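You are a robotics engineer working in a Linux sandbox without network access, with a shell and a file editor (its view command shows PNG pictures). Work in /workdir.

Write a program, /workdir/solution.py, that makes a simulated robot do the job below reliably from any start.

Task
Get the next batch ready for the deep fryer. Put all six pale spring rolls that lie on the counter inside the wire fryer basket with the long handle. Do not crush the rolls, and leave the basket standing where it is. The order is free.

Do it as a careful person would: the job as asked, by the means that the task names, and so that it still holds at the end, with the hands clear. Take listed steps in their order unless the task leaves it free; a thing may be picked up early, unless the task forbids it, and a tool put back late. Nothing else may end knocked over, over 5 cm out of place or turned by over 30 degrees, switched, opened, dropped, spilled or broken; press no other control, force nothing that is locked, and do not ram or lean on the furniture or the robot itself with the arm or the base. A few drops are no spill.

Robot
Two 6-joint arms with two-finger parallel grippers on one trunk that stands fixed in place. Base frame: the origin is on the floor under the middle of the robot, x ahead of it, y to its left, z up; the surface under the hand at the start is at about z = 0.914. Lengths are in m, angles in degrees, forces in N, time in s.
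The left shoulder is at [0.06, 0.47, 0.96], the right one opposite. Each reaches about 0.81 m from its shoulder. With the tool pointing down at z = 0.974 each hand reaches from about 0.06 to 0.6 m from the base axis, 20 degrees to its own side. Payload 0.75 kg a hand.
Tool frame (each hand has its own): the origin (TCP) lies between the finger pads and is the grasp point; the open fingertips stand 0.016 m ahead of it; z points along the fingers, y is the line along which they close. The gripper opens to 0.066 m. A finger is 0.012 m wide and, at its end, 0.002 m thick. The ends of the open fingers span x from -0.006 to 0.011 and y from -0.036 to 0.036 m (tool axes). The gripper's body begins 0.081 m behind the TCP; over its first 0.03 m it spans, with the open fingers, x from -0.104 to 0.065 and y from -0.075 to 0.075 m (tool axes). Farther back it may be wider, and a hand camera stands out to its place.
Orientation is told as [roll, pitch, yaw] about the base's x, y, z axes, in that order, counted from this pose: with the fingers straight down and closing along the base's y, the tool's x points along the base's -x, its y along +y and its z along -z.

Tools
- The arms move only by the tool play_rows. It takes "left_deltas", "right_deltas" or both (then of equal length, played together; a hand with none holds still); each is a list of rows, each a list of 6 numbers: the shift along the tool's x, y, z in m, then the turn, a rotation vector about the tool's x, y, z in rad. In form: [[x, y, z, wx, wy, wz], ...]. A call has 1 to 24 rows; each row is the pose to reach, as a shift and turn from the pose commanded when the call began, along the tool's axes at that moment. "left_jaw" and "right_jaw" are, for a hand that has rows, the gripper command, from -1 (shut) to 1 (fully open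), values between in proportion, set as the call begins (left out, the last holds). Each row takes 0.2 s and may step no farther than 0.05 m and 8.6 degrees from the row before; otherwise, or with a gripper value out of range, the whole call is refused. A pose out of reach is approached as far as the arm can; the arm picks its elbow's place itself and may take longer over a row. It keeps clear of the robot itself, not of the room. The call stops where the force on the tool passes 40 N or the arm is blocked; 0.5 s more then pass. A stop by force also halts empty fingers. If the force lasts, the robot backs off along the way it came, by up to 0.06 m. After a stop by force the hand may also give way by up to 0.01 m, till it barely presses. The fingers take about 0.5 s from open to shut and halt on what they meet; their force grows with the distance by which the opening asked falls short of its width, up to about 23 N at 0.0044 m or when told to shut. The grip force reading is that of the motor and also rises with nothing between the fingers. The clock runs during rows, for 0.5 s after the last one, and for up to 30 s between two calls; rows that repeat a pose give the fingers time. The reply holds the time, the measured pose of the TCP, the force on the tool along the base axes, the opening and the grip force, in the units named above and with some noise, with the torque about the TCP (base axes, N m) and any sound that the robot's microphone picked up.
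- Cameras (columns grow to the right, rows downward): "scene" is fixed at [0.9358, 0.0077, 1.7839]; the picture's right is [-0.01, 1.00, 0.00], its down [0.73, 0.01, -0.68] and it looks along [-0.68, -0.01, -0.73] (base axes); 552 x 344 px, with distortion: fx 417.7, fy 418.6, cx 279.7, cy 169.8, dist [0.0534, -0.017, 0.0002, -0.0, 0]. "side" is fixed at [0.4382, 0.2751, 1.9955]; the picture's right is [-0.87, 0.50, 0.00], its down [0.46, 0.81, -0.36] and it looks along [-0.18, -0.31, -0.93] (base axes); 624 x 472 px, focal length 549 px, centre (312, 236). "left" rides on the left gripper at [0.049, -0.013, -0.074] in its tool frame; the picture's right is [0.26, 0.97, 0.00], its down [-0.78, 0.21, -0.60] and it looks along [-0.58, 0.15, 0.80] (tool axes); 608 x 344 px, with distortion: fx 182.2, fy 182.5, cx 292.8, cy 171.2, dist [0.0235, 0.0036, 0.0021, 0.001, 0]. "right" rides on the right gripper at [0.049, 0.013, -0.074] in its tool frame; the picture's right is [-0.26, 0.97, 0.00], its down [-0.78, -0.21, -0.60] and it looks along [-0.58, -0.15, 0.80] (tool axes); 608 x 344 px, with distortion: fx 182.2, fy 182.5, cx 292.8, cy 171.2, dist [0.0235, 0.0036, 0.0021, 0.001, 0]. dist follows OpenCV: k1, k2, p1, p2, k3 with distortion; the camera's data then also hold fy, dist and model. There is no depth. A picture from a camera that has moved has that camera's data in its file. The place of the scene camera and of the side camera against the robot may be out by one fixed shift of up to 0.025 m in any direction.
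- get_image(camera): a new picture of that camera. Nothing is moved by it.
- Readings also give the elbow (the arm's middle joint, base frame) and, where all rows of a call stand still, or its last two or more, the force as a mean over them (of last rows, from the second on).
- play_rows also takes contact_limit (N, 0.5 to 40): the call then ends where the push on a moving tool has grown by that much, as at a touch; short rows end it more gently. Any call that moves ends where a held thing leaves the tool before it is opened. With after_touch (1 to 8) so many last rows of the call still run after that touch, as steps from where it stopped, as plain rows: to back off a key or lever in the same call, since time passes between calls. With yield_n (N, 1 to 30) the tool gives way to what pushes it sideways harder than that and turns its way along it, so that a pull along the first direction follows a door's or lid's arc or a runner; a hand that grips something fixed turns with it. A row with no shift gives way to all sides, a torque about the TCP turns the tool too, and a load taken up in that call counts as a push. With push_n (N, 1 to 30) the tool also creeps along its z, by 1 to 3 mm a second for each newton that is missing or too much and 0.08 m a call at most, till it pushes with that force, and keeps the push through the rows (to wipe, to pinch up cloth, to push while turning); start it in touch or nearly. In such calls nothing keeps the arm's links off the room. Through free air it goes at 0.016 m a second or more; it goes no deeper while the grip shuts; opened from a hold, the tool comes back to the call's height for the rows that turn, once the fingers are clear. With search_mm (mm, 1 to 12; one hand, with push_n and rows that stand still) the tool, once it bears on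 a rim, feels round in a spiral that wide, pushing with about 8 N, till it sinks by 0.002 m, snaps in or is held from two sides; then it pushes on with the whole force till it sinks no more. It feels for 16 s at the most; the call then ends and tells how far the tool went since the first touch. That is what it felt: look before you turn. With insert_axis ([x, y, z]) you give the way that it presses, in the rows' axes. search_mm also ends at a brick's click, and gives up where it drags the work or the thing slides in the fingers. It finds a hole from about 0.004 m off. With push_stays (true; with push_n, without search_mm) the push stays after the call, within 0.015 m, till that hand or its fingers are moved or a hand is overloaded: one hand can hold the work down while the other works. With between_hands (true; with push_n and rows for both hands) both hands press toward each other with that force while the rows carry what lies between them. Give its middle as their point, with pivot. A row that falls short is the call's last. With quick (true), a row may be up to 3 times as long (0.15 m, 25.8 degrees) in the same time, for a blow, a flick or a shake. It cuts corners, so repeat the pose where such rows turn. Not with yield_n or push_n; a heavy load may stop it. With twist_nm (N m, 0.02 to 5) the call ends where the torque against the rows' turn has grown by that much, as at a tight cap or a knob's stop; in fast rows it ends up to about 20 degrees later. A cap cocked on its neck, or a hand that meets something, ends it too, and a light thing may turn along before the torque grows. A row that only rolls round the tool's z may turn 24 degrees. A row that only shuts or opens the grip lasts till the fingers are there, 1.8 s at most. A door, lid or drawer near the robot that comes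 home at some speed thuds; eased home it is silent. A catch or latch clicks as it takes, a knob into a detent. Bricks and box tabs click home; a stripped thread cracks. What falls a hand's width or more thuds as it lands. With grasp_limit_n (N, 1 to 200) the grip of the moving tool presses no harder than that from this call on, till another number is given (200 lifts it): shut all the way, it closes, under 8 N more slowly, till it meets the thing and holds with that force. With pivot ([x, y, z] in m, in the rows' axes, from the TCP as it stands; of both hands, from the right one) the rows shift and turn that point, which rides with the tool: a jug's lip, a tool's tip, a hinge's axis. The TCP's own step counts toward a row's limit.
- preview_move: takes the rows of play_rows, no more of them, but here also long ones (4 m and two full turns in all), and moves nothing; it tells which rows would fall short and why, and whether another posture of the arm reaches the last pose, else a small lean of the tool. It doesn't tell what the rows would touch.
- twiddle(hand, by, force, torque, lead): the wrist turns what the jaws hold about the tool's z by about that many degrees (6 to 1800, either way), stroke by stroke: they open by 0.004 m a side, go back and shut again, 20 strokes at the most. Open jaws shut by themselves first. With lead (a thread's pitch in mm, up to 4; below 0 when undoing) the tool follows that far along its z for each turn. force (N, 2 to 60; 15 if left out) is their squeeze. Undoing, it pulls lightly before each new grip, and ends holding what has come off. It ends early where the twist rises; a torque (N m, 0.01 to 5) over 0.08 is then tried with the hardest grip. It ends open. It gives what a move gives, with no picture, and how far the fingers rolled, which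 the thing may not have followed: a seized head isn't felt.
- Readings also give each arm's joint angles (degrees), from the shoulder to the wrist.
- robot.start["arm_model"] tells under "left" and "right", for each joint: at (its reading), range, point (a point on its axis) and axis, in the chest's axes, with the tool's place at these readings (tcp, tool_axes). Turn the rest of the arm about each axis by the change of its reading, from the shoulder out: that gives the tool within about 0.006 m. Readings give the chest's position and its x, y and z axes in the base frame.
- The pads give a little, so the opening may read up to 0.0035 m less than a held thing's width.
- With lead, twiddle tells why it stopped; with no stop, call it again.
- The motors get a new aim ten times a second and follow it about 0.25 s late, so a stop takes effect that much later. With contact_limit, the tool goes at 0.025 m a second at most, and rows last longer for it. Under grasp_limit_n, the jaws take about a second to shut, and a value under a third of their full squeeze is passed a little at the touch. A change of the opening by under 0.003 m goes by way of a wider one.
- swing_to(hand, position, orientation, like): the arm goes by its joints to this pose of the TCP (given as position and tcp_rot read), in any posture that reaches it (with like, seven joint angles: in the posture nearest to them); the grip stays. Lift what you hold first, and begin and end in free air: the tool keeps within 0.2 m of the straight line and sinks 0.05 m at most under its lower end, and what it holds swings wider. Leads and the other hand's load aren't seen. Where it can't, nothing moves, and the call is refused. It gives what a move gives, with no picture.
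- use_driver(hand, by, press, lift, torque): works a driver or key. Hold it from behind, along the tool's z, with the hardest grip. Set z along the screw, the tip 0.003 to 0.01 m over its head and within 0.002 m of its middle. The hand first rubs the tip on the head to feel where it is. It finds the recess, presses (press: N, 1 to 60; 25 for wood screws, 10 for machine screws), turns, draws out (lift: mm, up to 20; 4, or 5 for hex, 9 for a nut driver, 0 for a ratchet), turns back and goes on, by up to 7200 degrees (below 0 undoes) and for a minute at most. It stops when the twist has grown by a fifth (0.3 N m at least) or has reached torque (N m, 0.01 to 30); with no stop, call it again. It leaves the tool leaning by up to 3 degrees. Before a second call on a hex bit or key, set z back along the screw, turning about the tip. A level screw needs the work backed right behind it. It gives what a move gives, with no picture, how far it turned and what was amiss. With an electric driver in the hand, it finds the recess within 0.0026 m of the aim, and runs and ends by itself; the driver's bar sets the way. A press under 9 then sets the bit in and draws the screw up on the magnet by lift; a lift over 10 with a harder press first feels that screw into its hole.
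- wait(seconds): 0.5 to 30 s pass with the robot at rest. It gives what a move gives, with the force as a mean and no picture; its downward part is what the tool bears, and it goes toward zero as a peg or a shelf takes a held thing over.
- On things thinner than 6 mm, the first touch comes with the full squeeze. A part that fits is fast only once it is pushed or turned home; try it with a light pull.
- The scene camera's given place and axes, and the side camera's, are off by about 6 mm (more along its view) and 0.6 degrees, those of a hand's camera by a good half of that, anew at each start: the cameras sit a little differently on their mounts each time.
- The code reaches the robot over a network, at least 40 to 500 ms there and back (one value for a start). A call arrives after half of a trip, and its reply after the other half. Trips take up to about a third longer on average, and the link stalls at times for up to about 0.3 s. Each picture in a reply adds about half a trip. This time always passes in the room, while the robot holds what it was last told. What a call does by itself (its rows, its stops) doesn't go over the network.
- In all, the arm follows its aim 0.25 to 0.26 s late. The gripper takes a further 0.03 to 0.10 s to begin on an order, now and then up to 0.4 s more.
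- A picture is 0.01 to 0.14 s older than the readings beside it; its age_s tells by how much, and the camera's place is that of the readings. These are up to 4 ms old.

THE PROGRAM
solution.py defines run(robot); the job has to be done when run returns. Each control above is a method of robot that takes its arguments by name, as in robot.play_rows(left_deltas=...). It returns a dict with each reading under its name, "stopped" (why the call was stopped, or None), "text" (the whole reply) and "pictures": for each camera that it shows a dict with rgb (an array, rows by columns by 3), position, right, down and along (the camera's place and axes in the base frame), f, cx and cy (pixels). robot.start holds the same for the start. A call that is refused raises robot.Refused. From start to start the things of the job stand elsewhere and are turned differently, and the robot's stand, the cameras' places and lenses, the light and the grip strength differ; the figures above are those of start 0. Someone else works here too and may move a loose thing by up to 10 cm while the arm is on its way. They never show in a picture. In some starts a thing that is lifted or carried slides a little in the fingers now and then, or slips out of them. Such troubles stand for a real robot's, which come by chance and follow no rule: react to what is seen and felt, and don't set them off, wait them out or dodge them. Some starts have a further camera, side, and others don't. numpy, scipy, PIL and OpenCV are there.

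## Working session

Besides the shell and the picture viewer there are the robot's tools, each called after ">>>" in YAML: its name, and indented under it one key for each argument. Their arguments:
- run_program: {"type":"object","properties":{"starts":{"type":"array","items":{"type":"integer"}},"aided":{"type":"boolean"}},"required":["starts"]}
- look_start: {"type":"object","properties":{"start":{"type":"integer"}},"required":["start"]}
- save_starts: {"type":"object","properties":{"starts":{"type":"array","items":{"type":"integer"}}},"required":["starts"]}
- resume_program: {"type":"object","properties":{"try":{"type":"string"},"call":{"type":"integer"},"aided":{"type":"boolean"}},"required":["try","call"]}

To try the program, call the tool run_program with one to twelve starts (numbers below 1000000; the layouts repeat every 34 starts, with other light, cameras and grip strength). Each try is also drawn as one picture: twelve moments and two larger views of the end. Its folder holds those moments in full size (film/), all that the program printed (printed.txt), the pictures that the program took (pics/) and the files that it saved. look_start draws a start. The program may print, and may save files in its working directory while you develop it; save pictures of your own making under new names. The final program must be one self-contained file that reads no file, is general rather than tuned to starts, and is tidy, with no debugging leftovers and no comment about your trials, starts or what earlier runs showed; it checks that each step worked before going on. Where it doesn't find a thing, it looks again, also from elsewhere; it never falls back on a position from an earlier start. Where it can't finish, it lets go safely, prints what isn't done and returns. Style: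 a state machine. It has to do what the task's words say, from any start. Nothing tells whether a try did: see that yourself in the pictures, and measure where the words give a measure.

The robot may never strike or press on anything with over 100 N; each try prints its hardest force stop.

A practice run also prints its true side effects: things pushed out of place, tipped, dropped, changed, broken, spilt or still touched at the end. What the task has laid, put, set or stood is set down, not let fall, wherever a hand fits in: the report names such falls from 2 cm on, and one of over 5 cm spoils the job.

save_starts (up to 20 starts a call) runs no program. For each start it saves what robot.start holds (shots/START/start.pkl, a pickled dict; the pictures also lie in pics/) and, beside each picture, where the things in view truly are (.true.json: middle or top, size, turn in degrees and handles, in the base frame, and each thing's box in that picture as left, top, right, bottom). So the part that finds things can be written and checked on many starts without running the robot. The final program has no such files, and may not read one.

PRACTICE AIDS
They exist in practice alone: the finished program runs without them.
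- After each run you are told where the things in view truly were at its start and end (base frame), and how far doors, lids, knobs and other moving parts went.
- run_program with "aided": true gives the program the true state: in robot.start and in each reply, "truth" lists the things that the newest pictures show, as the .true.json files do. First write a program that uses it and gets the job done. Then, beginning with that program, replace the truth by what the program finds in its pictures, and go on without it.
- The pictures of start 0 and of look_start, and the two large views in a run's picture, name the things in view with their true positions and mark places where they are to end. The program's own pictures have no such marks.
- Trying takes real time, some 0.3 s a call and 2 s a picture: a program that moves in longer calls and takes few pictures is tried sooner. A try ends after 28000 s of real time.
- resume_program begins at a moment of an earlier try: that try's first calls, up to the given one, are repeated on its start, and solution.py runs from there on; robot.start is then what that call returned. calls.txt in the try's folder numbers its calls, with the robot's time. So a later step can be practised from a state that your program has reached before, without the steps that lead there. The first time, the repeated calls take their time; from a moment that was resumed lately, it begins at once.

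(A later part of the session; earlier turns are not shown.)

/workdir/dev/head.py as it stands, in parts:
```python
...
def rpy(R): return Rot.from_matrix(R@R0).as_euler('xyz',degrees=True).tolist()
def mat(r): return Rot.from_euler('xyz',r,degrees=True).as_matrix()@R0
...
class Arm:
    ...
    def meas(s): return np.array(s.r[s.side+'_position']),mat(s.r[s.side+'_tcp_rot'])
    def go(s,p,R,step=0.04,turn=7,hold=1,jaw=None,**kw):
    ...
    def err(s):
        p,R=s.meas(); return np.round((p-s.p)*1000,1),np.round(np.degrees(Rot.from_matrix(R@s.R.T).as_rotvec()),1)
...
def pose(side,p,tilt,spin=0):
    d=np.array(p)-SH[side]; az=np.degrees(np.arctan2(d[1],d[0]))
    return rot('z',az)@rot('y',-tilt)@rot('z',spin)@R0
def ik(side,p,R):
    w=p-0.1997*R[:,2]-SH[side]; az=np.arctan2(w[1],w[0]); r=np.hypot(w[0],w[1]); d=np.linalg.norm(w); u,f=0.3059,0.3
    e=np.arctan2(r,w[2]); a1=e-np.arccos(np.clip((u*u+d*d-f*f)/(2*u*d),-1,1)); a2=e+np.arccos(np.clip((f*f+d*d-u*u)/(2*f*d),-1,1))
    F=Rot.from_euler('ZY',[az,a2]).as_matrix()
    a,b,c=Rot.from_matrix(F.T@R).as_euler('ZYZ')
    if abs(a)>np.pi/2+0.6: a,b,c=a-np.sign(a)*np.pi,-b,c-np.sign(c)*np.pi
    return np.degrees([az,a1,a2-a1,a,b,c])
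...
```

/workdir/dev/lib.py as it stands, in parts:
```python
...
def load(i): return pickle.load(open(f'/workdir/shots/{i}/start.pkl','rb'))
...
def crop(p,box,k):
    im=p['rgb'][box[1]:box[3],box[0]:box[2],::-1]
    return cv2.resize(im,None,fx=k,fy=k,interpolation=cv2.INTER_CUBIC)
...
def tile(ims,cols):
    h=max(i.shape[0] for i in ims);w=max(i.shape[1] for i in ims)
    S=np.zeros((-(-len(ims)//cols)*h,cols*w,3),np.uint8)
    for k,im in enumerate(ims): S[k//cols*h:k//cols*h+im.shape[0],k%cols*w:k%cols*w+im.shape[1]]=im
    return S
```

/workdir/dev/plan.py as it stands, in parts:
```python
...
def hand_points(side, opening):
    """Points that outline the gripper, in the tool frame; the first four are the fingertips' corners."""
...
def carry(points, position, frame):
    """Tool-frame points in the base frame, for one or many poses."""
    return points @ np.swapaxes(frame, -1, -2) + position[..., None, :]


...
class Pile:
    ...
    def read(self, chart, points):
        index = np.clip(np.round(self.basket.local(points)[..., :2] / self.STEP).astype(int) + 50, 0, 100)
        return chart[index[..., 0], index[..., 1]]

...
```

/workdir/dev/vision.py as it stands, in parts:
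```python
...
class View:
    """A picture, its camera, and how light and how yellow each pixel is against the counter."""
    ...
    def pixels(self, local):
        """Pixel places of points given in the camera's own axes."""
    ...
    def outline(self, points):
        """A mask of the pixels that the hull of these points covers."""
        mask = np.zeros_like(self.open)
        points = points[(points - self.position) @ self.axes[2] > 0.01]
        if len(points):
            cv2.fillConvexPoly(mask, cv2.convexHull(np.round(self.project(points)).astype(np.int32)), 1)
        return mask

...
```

View /workdir/dev/c.png

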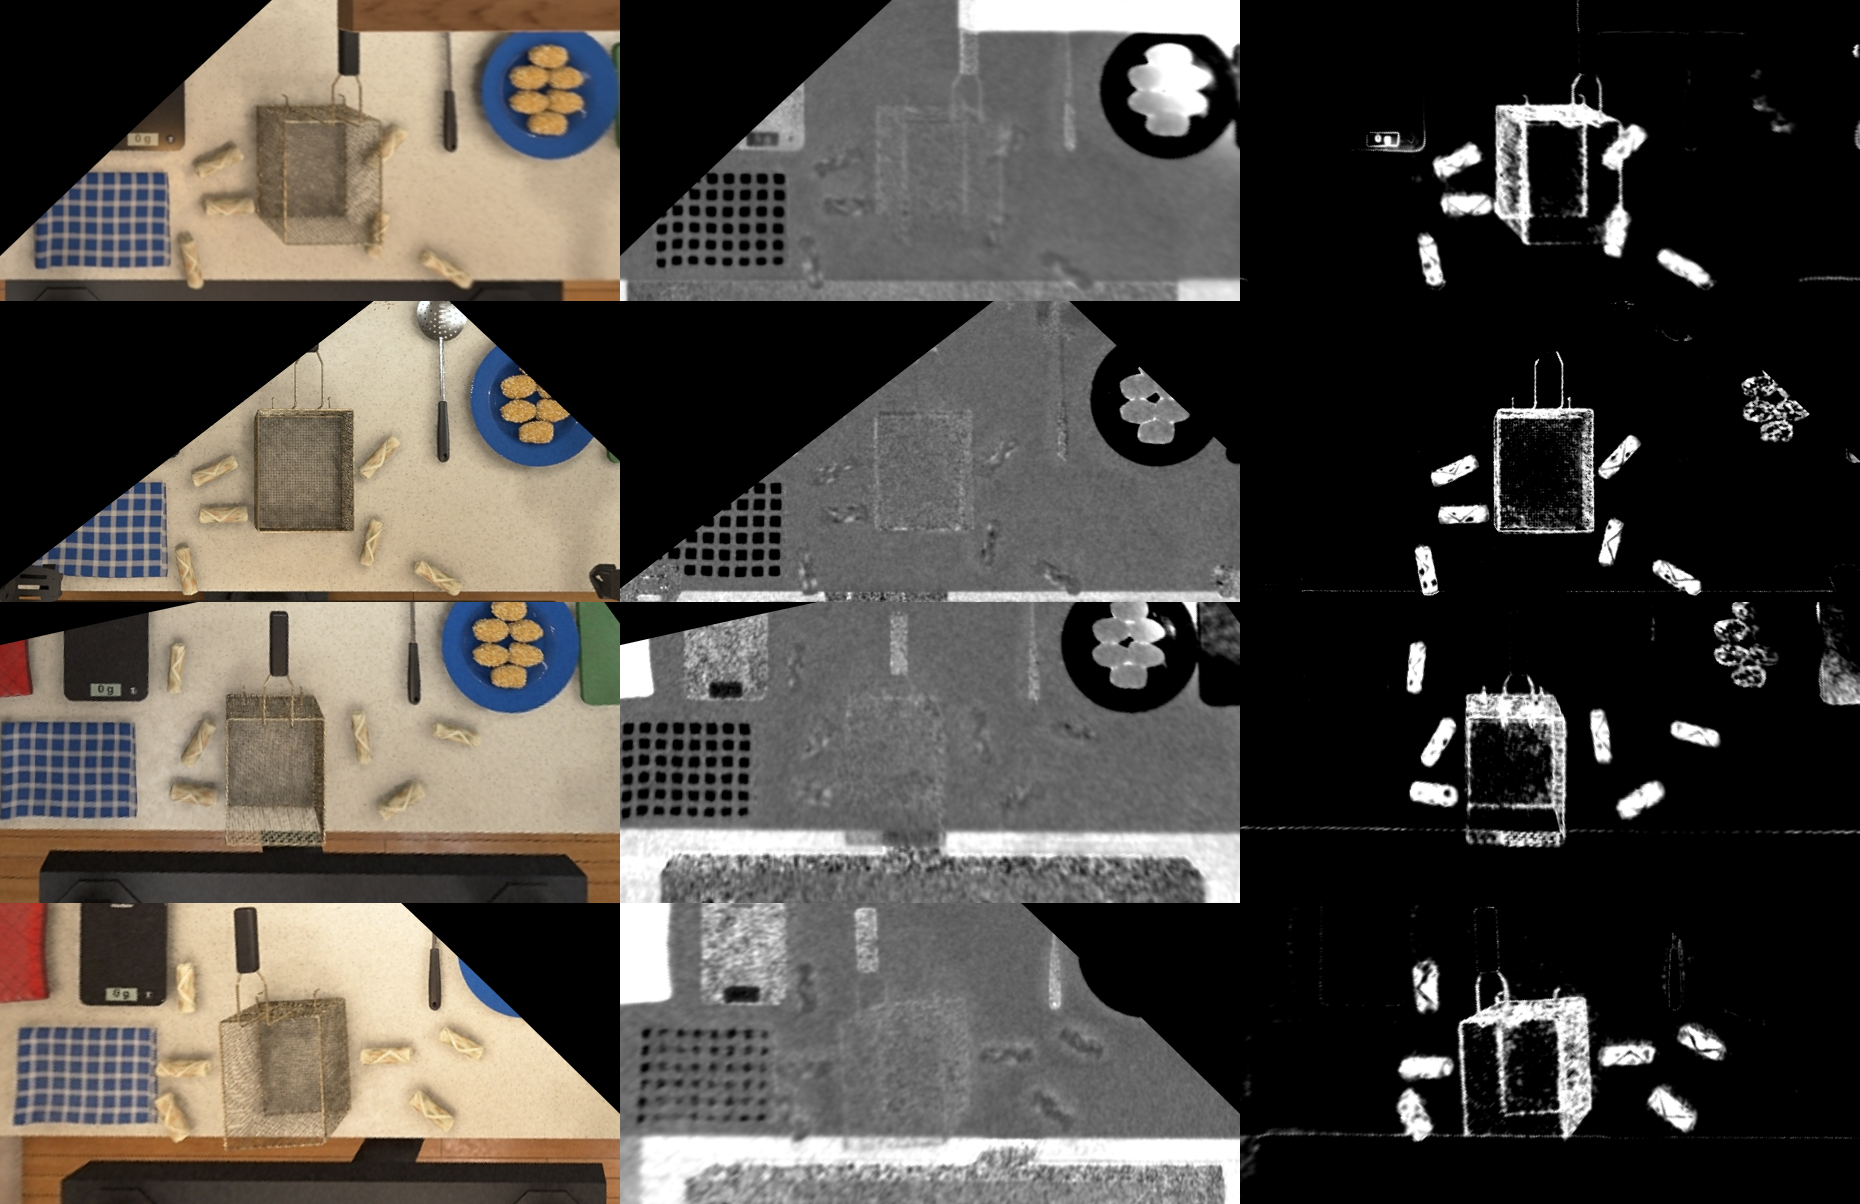

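```bash
cd /workdir; cp dev/head.py solution.py; cat >> solution.py <<'E'
def run(robot):
    A=Arm(robot,'left')
    def show(tag): 
        p,R=A.meas(); print(tag,'meas',p.round(4),'lag',(ik('left',p,R)-ik('left',A.p,A.R)).round(2),'err',*A.err(),A.r['stopped'])
    print(robot.preview_move(left_deltas=[[0,0,0,0,0,0]])['text'])
    print(robot.preview_move(left_deltas=[[-2,0,0,0,0,0]])['text'])
    P=np.array([.45,.3,1.06]); R=pose('left',P,10)
    def cycle():
        A.go(P+[0,0,.06],R); show('up'); A.go(P,R); show('down')
    cycle()
    for dz in (0.05,-0.03):
        p0,R0_=A.p.copy(),A.R.copy()
        A.go(P+[0.03,0,dz],R,contact_limit=0.5); show('limit'); print({k:v for k,v in A.r.items() if k not in('text','truth','pictures') and not k.startswith('right')})
        A.go(A.p,A.R); show('zero')
        cycle()
    r=robot.swing_to(hand='left',position=list(P+[0,0,.06]),orientation=rpy(R)); print(r['text']); A.r=r; A.p,A.R=P+[0,0,.06],R; show('swing')
    A.go(A.p,A.R); show('zero')
    cycle(); cycle()
E
```

```text
(no output)
```

>>> run_program:
  starts: [0]
  aided: true

```text
start 0: the program crashed; ended at 1 s after 2 calls; force stops 0; side effects: none; picture: runs/007_start0/film.png
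truly, at the start (base frame, m): spring roll middle [0.406, -0.195, 0.926], turned 57.0 degrees; fryer basket top [0.419, -0.004, 0.918], turned 85.0 degrees; spring roll middle [0.42, -0.318, 0.925], turned 104.0 degrees; spring roll middle [0.319, -0.335, 0.926], turned -108.0 degrees; spring roll middle [0.476, 0.185, 0.926], turned -94.0 degrees; spring roll middle [0.294, 0.172, 0.926], turned -79.0 degrees; spring roll middle [0.405, 0.216, 0.927], turned -127.0 degrees; tea towel middle [0.399, 0.41, 0.917], its own corners [[0.304, 0.272, 0.915], [0.31, 0.271, 0.917], [0.31, 0.281, 0.918], [0.307, 0.283, 0.919]], 26% lying open; trivet middle [0.44, 0.72, 0.923], turned -90.0 degrees; raw chicken nugget middle [0.6, -0.47, 0.933], turned -89.0 degrees; kitchen scale tare button middle [0.569, 0.275, 0.933], slid to -0.0 (shut 0.0, open 0.002); raw chicken nugget middle [0.642, -0.436, 0.933], turned 94.0 degrees; raw chicken nugget middle [0.642, -0.504, 0.933], turned -93.0 degrees; dinner plate middle [0.665, -0.47, 0.926], turned -90.0 degrees; kitchen scale middle [0.655, 0.33, 0.923], turned -90.0 degrees
truly, at the end (base frame, m): spring roll middle [0.406, -0.195, 0.926], turned 57.0 degrees; fryer basket top [0.419, -0.004, 0.918], turned 85.0 degrees; spring roll middle [0.42, -0.318, 0.925], turned 104.0 degrees; spring roll middle [0.319, -0.335, 0.926], turned -108.0 degrees; spring roll middle [0.476, 0.185, 0.926], turned -94.0 degrees; spring roll middle [0.294, 0.172, 0.926], turned -79.0 degrees; spring roll middle [0.405, 0.216, 0.927], turned -127.0 degrees; tea towel middle [0.399, 0.41, 0.917], its own corners [[0.304, 0.272, 0.915], [0.31, 0.271, 0.917], [0.31, 0.281, 0.918], [0.307, 0.283, 0.919]], 26% lying open; trivet middle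 [0.44, 0.72, 0.923], turned -90.0 degrees; raw chicken nugget middle [0.6, -0.47, 0.933], turned -89.0 degrees; kitchen scale tare button middle [0.569, 0.275, 0.933], slid to -0.0 (shut 0.0, open 0.002); raw chicken nugget middle [0.642, -0.436, 0.933], turned 94.0 degrees; raw chicken nugget middle [0.642, -0.504, 0.933], turned -93.0 degrees; dinner plate middle [0.665, -0.47, 0.926], turned -90.0 degrees; kitchen scale middle [0.655, 0.33, 0.923], turned -90.0 degrees
truly, parts that move: kitchen scale tare button slides from 0 (shut) to 2 (open) mm: -0 at the start, -0 to -0 on the way, -0 at the end
every row is in reach
Traceback (most recent call last):
  File "solution.py", line 50, in run
    print(robot.preview_move(left_deltas=[[-2,0,0,0,0,0]])['text'])
          ~~~~~~~~~~~~~~~~~~^^^^^^^^^^^^^^^^^^^^^^^^^^^^^^
Refused: -2 is not a number from -1.5 to 1.5
```

```bash
cd /workdir; sed -i 's/\[\[-2,0,0,0,0,0\]\]/[[-1,0,0,0,0,0]]/' solution.py
```

```text
(no output)
```

>>> run_program:
  starts: [0]
  aided: true

```text
start 0: the program ran to its end; ended at 24 s after 18 calls; force stops 0; side effects: none; picture: runs/008_start0/film.png
truly, at the start (base frame, m): spring roll middle [0.406, -0.195, 0.926], turned 57.0 degrees; fryer basket top [0.419, -0.004, 0.918], turned 85.0 degrees; spring roll middle [0.42, -0.318, 0.925], turned 104.0 degrees; spring roll middle [0.319, -0.335, 0.926], turned -108.0 degrees; spring roll middle [0.476, 0.185, 0.926], turned -94.0 degrees; spring roll middle [0.294, 0.172, 0.926], turned -79.0 degrees; spring roll middle [0.405, 0.216, 0.927], turned -127.0 degrees; tea towel middle [0.399, 0.41, 0.917], its own corners [[0.304, 0.272, 0.915], [0.31, 0.271, 0.917], [0.31, 0.281, 0.918],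 [0.307, 0.283, 0.919]], 26% lying open; trivet middle [0.44, 0.72, 0.923], turned -90.0 degrees; raw chicken nugget middle [0.6, -0.47, 0.933], turned -89.0 degrees; kitchen scale tare button middle [0.569, 0.275, 0.933], slid to -0.0 (shut 0.0, open 0.002); raw chicken nugget middle [0.642, -0.436, 0.933], turned 94.0 degrees; raw chicken nugget middle [0.642, -0.504, 0.933], turned -93.0 degrees; dinner plate middle [0.665, -0.47, 0.926], turned -90.0 degrees; kitchen scale middle [0.655, 0.33, 0.923], turned -90.0 degrees
truly, at the end (base frame, m): spring roll middle [0.406, -0.195, 0.926], turned 57.0 degrees; fryer basket top [0.419, -0.004, 0.918], turned 85.0 degrees; spring roll middle [0.42, -0.318, 0.925], turned 104.0 degrees; spring roll middle [0.319, -0.335, 0.926], turned -108.0 degrees; spring roll middle [0.476, 0.185, 0.926], turned -94.0 degrees; spring roll middle [0.294, 0.172, 0.926], turned -79.0 degrees; spring roll middle [0.405, 0.216, 0.927], turned -127.0 degrees; kitchen scale tare button middle [0.569, 0.275, 0.933], slid to -0.0 (shut 0.0, open 0.002); tea towel middle [0.399, 0.41, 0.917], its own corners [[0.304, 0.272, 0.915], [0.31, 0.271, 0.917], [0.31, 0.281, 0.918], [0.307, 0.283, 0.919]], 26% lying open; kitchen scale middle [0.655, 0.33, 0.923], turned -90.0 degrees; fryer basket middle [0.521, -0.012, 0.995], turned 85.0 degrees; raw chicken nugget middle [0.6, -0.47, 0.933], turned -89.0 degrees; oven glove middle [0.699, 0.571, 0.928], turned 5.0 degrees; raw chicken nugget middle [0.642, -0.436, 0.933], turned 94.0 degrees; raw chicken nugget middle [0.642, -0.504, 0.933], turned -93.0 degrees; dinner plate middle [0.665, -0.47, 0.926], turned -90.0 degrees
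truly, parts that move: kitchen scale tare button slides from 0 (shut) to 2 (open) mm: -0 at the start, -0 to -0 on the way, -0 at the end
 as much as was asked; the commanded pose now lies on the row's line, as far along as the tool got", 'clock': 11.4, 'left_position': [0.4538, 0.3027, 1.053], 'left_tcp_rot': [-0.2, -10.1, -23.6], 'left_contact_force': [1.1, 0.5, -0.2], 'left_ft_torque': [-0.15, -0.38, 0.0], 'left_width': 0.066, 'left_grasp_force': 0.1, 'left_joint angles': [22.9, 6.4, 0.0, 83.9, 0.3, 79.6, -0.8], 'left_elbow': [0.1449, 0.434, 1.251], "left joints allow a turn about the tool's z of": [170.0, -170.0], 'chest position': [-0.0, -0.0, 0.96], 'chest axes': [[1.0, 0.0, 0.0], [0.0, 1.0, 0.0], [0.0, 0.0, 1.0]], 'stopped in row 1 (left hand)': "the force on the tool changed by as much as was asked; the commanded pose now lies on the row's line, as far along as the tool got"}
zero meas [0.4537 0.3027 1.053 ] lag [-0.01 -0.02  0.02  0.   -0.01 -0.01] err [-0.1  0.   0. ] [0. 0. 0.] None
up meas [0.4498 0.3036 1.1218] lag [ 0.53 -0.33  0.1  -0.2   0.13  0.56] err [-0.2  3.6  1.8] [-0.1 -0.1 -0.1] None
down meas [0.4512 0.302  1.0532] lag [ 0.34  0.87  0.04 -0.06  0.3   0.39] err [ 1.2  2.  -6.8] [ 0.5  1.1 -0. ] None
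clock: 17.1
left_position: [0.4496, 0.3018, 1.1136]
left_tcp_rot: [0.1, -9.5, -23.6]
left_contact_force: [-13.7, 7.2, -10.2]
left_ft_torque: [-0.19, -0.24, -0.04]
left_width: 0.066
left_grasp_force: 0.0
left_joint angles: [23.4, 7.4, 0.0, 70.9, 0.0, 92.2, -0.3]
left_elbow: [0.15, 0.431, 1.2499]
right_position: [0.3003, -0.4706, 1.1582]
right_tcp_rot: [-0.1, 0.5, -0.2]
right_contact_force: [-1.4, 0.0, -2.0]
right_ft_torque: [0.0, -0.13, 0.01]
right_width: 0.066
right_grasp_force: 0.1
right_joint angles: [0.0, -19.2, 0.0, 90.7, -0.1, 109.0, 0.1]
right_elbow: [0.018, -0.4699, 1.2632]
chest position: [-0.0, -0.0, 0.96]
chest axes: [[1.0, 0.0, 0.0], [0.0, 1.0, 0.0], [0.0, 0.0, 1.0]]
swing meas [0.4496 0.3018 1.1136] lag [ 0.17 -0.15  1.39  0.06 -0.74  0.22] err [-0.4  1.8 -6.4] [ 0.3  0.4 -0. ] None
zero meas [0.4496 0.3017 1.1141] lag [ 0.16 -0.12  1.25  0.07 -0.64  0.21] err [-0.4  1.7 -5.9] [ 0.3  0.4 -0. ] None
up meas [0.4496 0.3014 1.114 ] lag [ 0.13 -0.1   1.25  0.05 -0.65  0.27] err [-0.4  1.4 -6. ] [ 0.3  0.4 -0.1] None
down meas [0.4515 0.3007 1.0522] lag [ 0.13  1.09 -0.08  0.07  0.29  0.17] err [ 1.5  0.7 -7.8] [ 0.6  1.2 -0. ] None
up meas [0.4513 0.301  1.1151] lag [ 0.16  0.47  0.25  0.07 -0.02  0.21] err [ 1.3  1.  -4.9] [ 0.4  0.6 -0. ] None
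down meas [0.4534 0.3002 1.0493] lag [ 0.17  1.61 -0.24  0.07  0.13  0.21] err [  3.4   0.2 -10.7] [ 0.7  1.3 -0. ] None
```

```bash
cd /workdir; cut -c1-420 runs/008_start0/printed.txt | head -14
```

```text
every row is in reach
left hand would fall short: row 1 (row 1: joint 5 at its end (1 is at the shoulder); short by 0.787 m and 0.0 degrees; no clear posture reaches the last pose from here)
up meas [0.4467 0.2982 1.1201] lag [-0.61  0.13 -0.28  0.44  0.96 -0.82] err [-3.3 -1.8  0.1] [0.6 0.6 0.3] None
down meas [0.451  0.2964 1.0565] lag [-0.57  1.35 -1.24  0.4   1.2  -0.67] err [ 1.  -3.6 -3.5] [0.8 1.1 0.1] None
STOP clock: 5.7
left_position: [0.4512, 0.2964, 1.055]
left_tcp_rot: [0.4, -8.7, -23.6]
left_contact_force: [11.7, -3.9, 5.7]
left_ft_torque: [0.08, 0.4, -0.02]
left_width: 0.066
left_grasp_force: 0.1
left_joint angles: [24.1, 7.4, 0.0, 82.1, -0.4, 81.8, 0.5]
left_elbow: [0.1491, 0.4299, 1.25]
right_position: [0.3005, -0.4706, 1.1582]
```

```bash
cd /workdir; grep -E "^(up|down|limit|zero|swing|stopped)" runs/008_start0/printed.txt | cut -c1-300; grep -o "'stopped': [^,]*" runs/008_start0/printed.txt
```

```text
up meas [0.4467 0.2982 1.1201] lag [-0.61  0.13 -0.28  0.44  0.96 -0.82] err [-3.3 -1.8  0.1] [0.6 0.6 0.3] None
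down meas [0.451  0.2964 1.0565] lag [-0.57  1.35 -1.24  0.4   1.2  -0.67] err [ 1.  -3.6 -3.5] [0.8 1.1 0.1] None
stopped in row 1 (left hand): the force on the tool changed by as much as was asked; the commanded pose now lies on the row's line, as far along as the tool got
limit meas [0.4512 0.2964 1.055 ] lag [0. 0. 0. 0. 0. 0.] err [0. 0. 0.] [0. 0. 0.] stopped in row 1 (left hand): the force on the tool changed by as much as was asked; the commanded pose now lies on the row's line, as far along as the tool got
zero meas [0.4502 0.2966 1.0535] lag [-0.03 -0.06  0.35  0.   -0.09 -0.03] err [-1.   0.2 -1.5] [ 0.1  0.2 -0. ] None
up meas [0.4506 0.3006 1.1118] lag [ 0.21 -0.01  1.56 -0.23 -1.16  0.15] err [ 0.6  0.6 -8.2] [-0.   0.4  0. ] None
down meas [0.4516 0.3016 1.0524] lag [ 0.41  0.43  0.85 -0.28 -0.87  0.5 ] err [ 1.6  1.6 -7.6] [-0.   0.4 -0.1] None
stopped in row 1 (left hand): the force on the tool changed by as much as was asked; the commanded pose now lies on the row's line, as far along as the tool got
limit meas [0.4538 0.3027 1.053 ] lag [0. 0. 0. 0. 0. 0.] err [0. 0. 0.] [0. 0. 0.] stopped in row 1 (left hand): the force on the tool changed by as much as was asked; the commanded pose now lies on the row's line, as far along as the tool got
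zero meas [0.4537 0.3027 1.053 ] lag [-0.01 -0.02  0.02  0.   -0.01 -0.01] err [-0.1  0.   0. ] [0. 0. 0.] None
up meas [0.4498 0.3036 1.1218] lag [ 0.53 -0.33  0.1  -0.2   0.13  0.56] err [-0.2  3.6  1.8] [-0.1 -0.1 -0.1] None
down meas [0.4512 0.302  1.0532] lag [ 0.34  0.87  0.04 -0.06  0.3   0.39] err [ 1.2  2.  -6.8] [ 0.5  1.1 -0. ] None
swing meas [0.4496 0.3018 1.1136] lag [ 0.17 -0.15  1.39  0.06 -0.74  0.22] err [-0.4  1.8 -6.4] [ 0.3  0.4 -0. ] None
zero meas [0.4496 0.3017 1.1141] lag [ 0.16 -0.12  1.25  0.07 -0.64  0.21] err [-0.4  1.7 -5.9] [ 0.3  0.4 -0. ] None
up meas [0.4496 0.3014 1.114 ] lag [ 0.13 -0.1   1.25  0.05 -0.65  0.27] err [-0.4  1.4 -6. ] [ 0.3  0.4 -0.1] None
down meas [0.4515 0.3007 1.0522] lag [ 0.13  1.09 -0.08  0.07  0.29  0.17] err [ 1.5  0.7 -7.8] [ 0.6  1.2 -0. ] None
up meas [0.4513 0.301  1.1151] lag [ 0.16  0.47  0.25  0.07 -0.02  0.21] err [ 1.3  1.  -4.9] [ 0.4  0.6 -0. ] None
down meas [0.4534 0.3002 1.0493] lag [ 0.17  1.61 -0.24  0.07  0.13  0.21] err [  3.4   0.2 -10.7] [ 0.7  1.3 -0. ] None
'stopped': "stopped in row 1 (left hand): the force on the tool changed by as much as was asked; the commanded pose now lies on the row's line
'stopped': "stopped in row 1 (left hand): the force on the tool changed by as much as was asked; the commanded pose now lies on the row's line
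```

```bash
cd /workdir
cat > dev/t_mask.py <<'E'
import sys; sys.path.insert(0,'dev')
from lib import *
from plan import *
from head import mat
ims=[]
for i,s in ((0,'left'),(0,'right'),(5,'left'),(5,'right'),(12,'left'),(20,'right')):
    S=load(i); p=S['pictures'][s]; v=View(p); P=np.array(S[s+'_position']); R=mat(S[s+'_tcp_rot'])
    print(i,s,((v.position-P)@R).round(4),v.focal,v.centre,(v.axes@R).round(3).tolist())
    H=hand_points(s,.066)[:24]; im=(255*(p['rgb'][:,:,::-1]/255.)**.6).astype(np.uint8).copy()
    for sg in (-1,1):
        m=v.outline(carry(H[H[:,1]*sg>0],P,R)); c,_=cv2.findContours(m.astype(np.uint8),0,2); cv2.drawContours(im,c,-1,(0,255,0))
    ims.append(im)
cv2.imwrite('dev/c.png',tile(ims,2))
E
python3 dev/t_mask.py
```

```text
0 left [ 0.0484 -0.0124 -0.0739] [182.2 182.5] [292.8 171.2] [[0.258, 0.966, -0.001], [-0.777, 0.206, -0.595], [-0.575, 0.154, 0.804]]
0 right [ 0.0484  0.0134 -0.074 ] [182.2 182.5] [292.8 171.2] [[-0.255, 0.967, 0.0], [-0.777, -0.204, -0.596], [-0.576, -0.152, 0.803]]
5 left [ 0.0485 -0.0125 -0.074 ] [182.2 182.5] [292.8 171.2] [[0.257, 0.967, -0.002], [-0.776, 0.205, -0.596], [-0.576, 0.154, 0.803]]
5 right [ 0.0494  0.0134 -0.0737] [182.2 182.5] [292.8 171.2] [[-0.254, 0.967, -0.0], [-0.777, -0.204, -0.596], [-0.577, -0.151, 0.803]]
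12 left [ 0.0483 -0.0124 -0.0734] [182.2 182.5] [292.8 171.2] [[0.257, 0.966, -0.0], [-0.776, 0.206, -0.596], [-0.576, 0.153, 0.803]]
20 right [ 0.0486  0.0133 -0.0742] [182.2 182.5] [292.8 171.2] [[-0.256, 0.967, -0.001], [-0.775, -0.206, -0.597], [-0.578, -0.152, 0.802]]
```

View /workdir/dev/c.png

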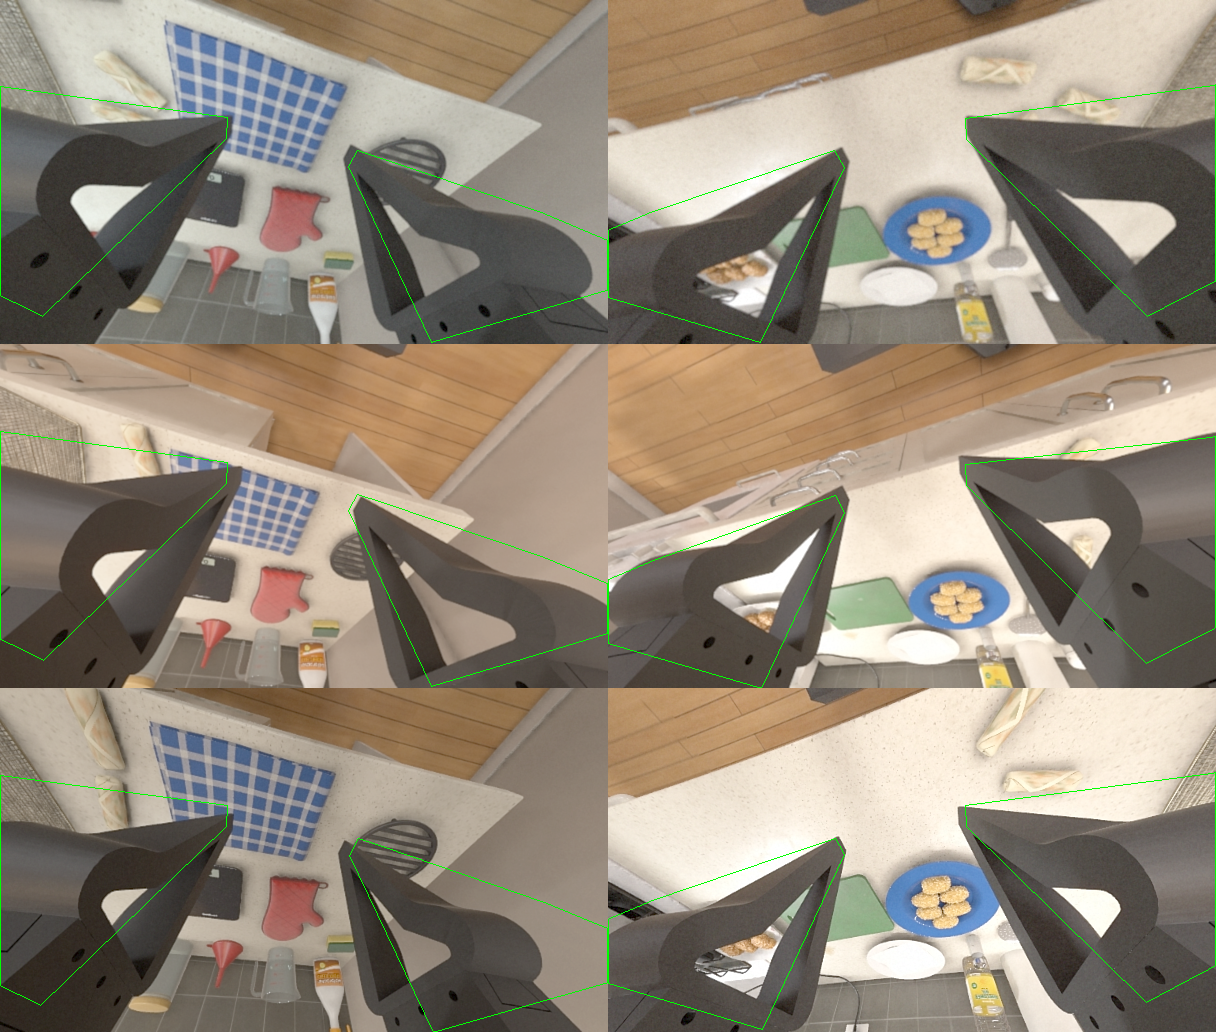

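```bash
cd /workdir; cat > dev/t_tips.py <<'E'
import sys; sys.path.insert(0,'dev')
from lib import *
from plan import *
from head import mat
from scipy.optimize import least_squares
np.set_printoptions(precision=1,suppress=True,linewidth=200)
def tips(shade,near):
    out=[]
    dark=cv2.morphologyEx((shade<-0.7).astype(np.uint8),cv2.MORPH_OPEN,np.ones((3,3)))
    for (u,v),inward in zip(near,np.sign(near[::-1,0]-near[:,0])):
        rows,cols=np.nonzero(dark); p=np.c_[cols,rows]; p=p[np.linalg.norm(p-[u,v],axis=1)<26]
        h=p@[inward*.7,-.7]; out.append(p[h>h.max()-1.5].mean(0))
    return np.array(out)
TIP=np.array([[.008,-.033,.016],[.008,.033,.016]])
ims=[];D=[]
for i in range(34):
  for s in ('left','right'):
    S=load(i); p=S['pictures'][s]; v=View(p); P=np.array(S[s+'_position']); R=mat(S[s+'_tcp_rot'])
    at=np.array([.049,-.013 if s=='left' else .013,-.074]); A=v.axes@R
    near=v.pixels((TIP-at)@A.T); t=tips(v.shade,near)
    r=least_squares(lambda x:np.r_[(v.pixels((TIP-at-x/1e3)@A.T)-t).ravel(),x/30],np.zeros(3))
    D.append(np.r_[s=='left',r.x,r.fun[:4],(A@r.x)])
    for q in t:
        a,b=int(q[0])-20,int(q[1])-20; im=crop(p,(a,b,a+40,b+40),2); cv2.circle(im,tuple(((q-[a,b]+.5)*2).astype(int)),2,(0,0,255),-1); ims.append(im)
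D=np.array(D)
for k in (1,0): d=D[D[:,0]==k,1:]; print(np.median(d,0),d.mean(0),d.std(0))
print(np.sort(np.abs(D[:,4:8]).max(1)))
cv2.imwrite('dev/c.png',tile(ims,16))
E
python3 dev/t_tips.py
```

```text
[  3.1  -4.8 -16.6  -1.5   5.6   1.6  -6.1  -4.    8.5 -16.9] [  3.2  -4.3 -23.4  -1.6   6.    1.7  -6.5  -3.3  10.6 -21.3] [ 5.7  2.8 14.5  1.1  4.6  1.2  5.   3.1  7.3 13.7]
[-0.4 -1.2  2.2 -0.2 -1.   0.2  0.9 -1.  -0.9  2.4] [-0.4 -1.4  2.  -0.3 -1.1  0.2  1.  -1.2 -0.6  2. ] [1.8 1.9 3.1 0.1 0.3 0.1 0.3 2.  2.  2.9]
[ 0.2  0.5  0.6  0.7  0.7  0.8  0.8  0.8  0.8  0.8  0.8  0.8  0.8  0.9  0.9  0.9  0.9  1.   1.   1.   1.   1.   1.   1.2  1.2  1.2  1.3  1.3  1.3  1.4  1.4  1.4  1.4  1.5  1.5  1.5  1.6  1.6  1.7
  2.   2.6  2.7  2.8  3.   3.2  3.8  5.2  5.5  5.6  5.7  6.   6.2  7.   7.7  9.1  9.9  9.9 10.2 10.2 10.6 11.  12.  12.6 13.  13.1 13.5 13.6 14.2]
```

View /workdir/dev/c.png

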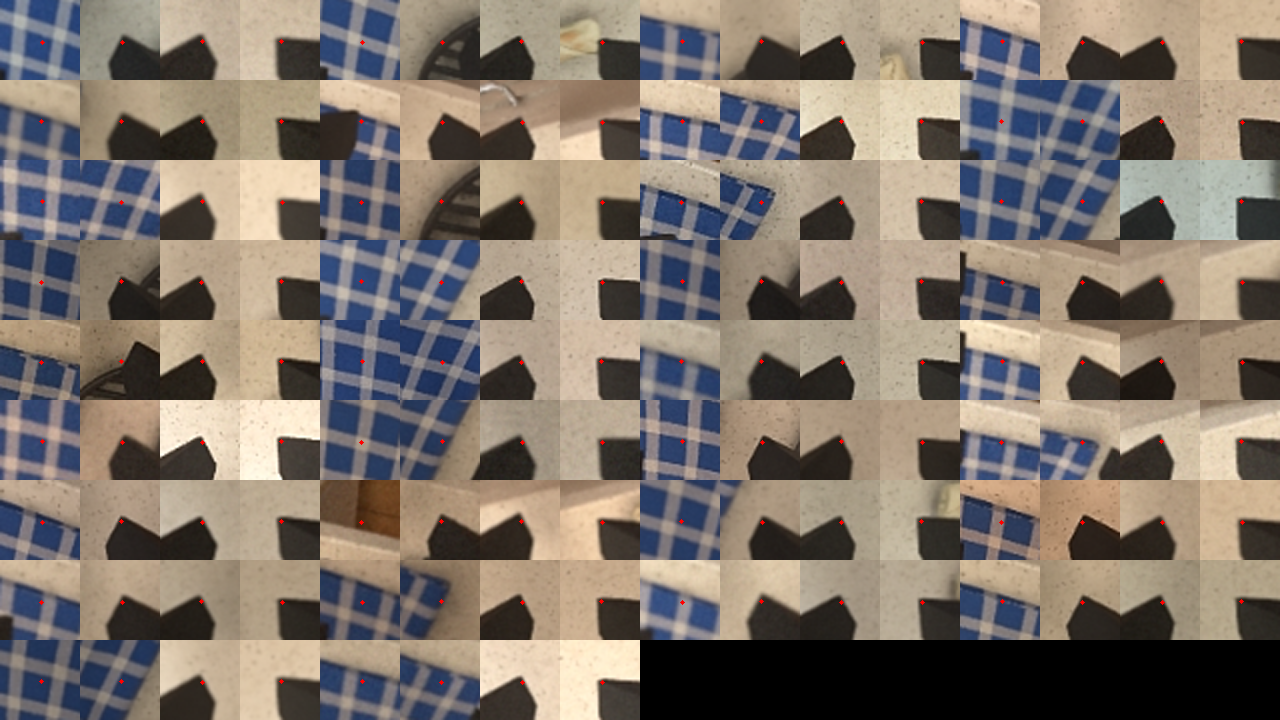

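```bash
cd /workdir; python3 - <<'E'
import re
s=open('dev/t_tips.py').read()
s=s.replace("h=p@[inward*.7,-.7]","h=p@(inward*0+np.array(d))").replace("for (u,v),inward in zip(near,np.sign(near[::-1,0]-near[:,0])):","for (u,v),inward,d in zip(near,np.sign(near[::-1,0]-near[:,0]),dirs):").replace("def tips(shade,near)","def tips(shade,near,dirs)")
s=s.replace("t=tips(v.shade,near)","d=v.pixels((TIP*[1.1,.99,1.02]-at)@A.T)-near; t=tips(v.shade,near,d/np.linalg.norm(d,axis=1)[:,None])")
s=s.replace("for s in ('left','right'):","for s in ('right',):").replace("for k in (1,0)","for k in (0,)")
s=s.replace("TIP=np.array([[.008,-.033,.016],[.008,.033,.016]])","TIP=np.array([[.008,-.033,.016],[.008,.033,.016]])")
open('dev/t_tips.py','w').write(s)
E
python3 dev/t_tips.py
```

```text
[-1.4 -0.9  3.6 -0.1 -0.3  0.1  0.2 -0.4 -0.9  4.2] [-1.5 -1.1  3.4 -0.1 -0.3  0.1  0.3 -0.6 -0.6  3.8] [1.8 1.9 2.9 0.1 0.2 0.1 0.2 2.  2.  2.8]
[0.  0.1 0.1 0.1 0.1 0.1 0.1 0.2 0.2 0.2 0.2 0.2 0.2 0.3 0.3 0.3 0.3 0.3 0.3 0.3 0.3 0.3 0.4 0.5 0.5 0.5 0.5 0.6 0.6 0.6 0.6 0.6 0.8 0.8]
```

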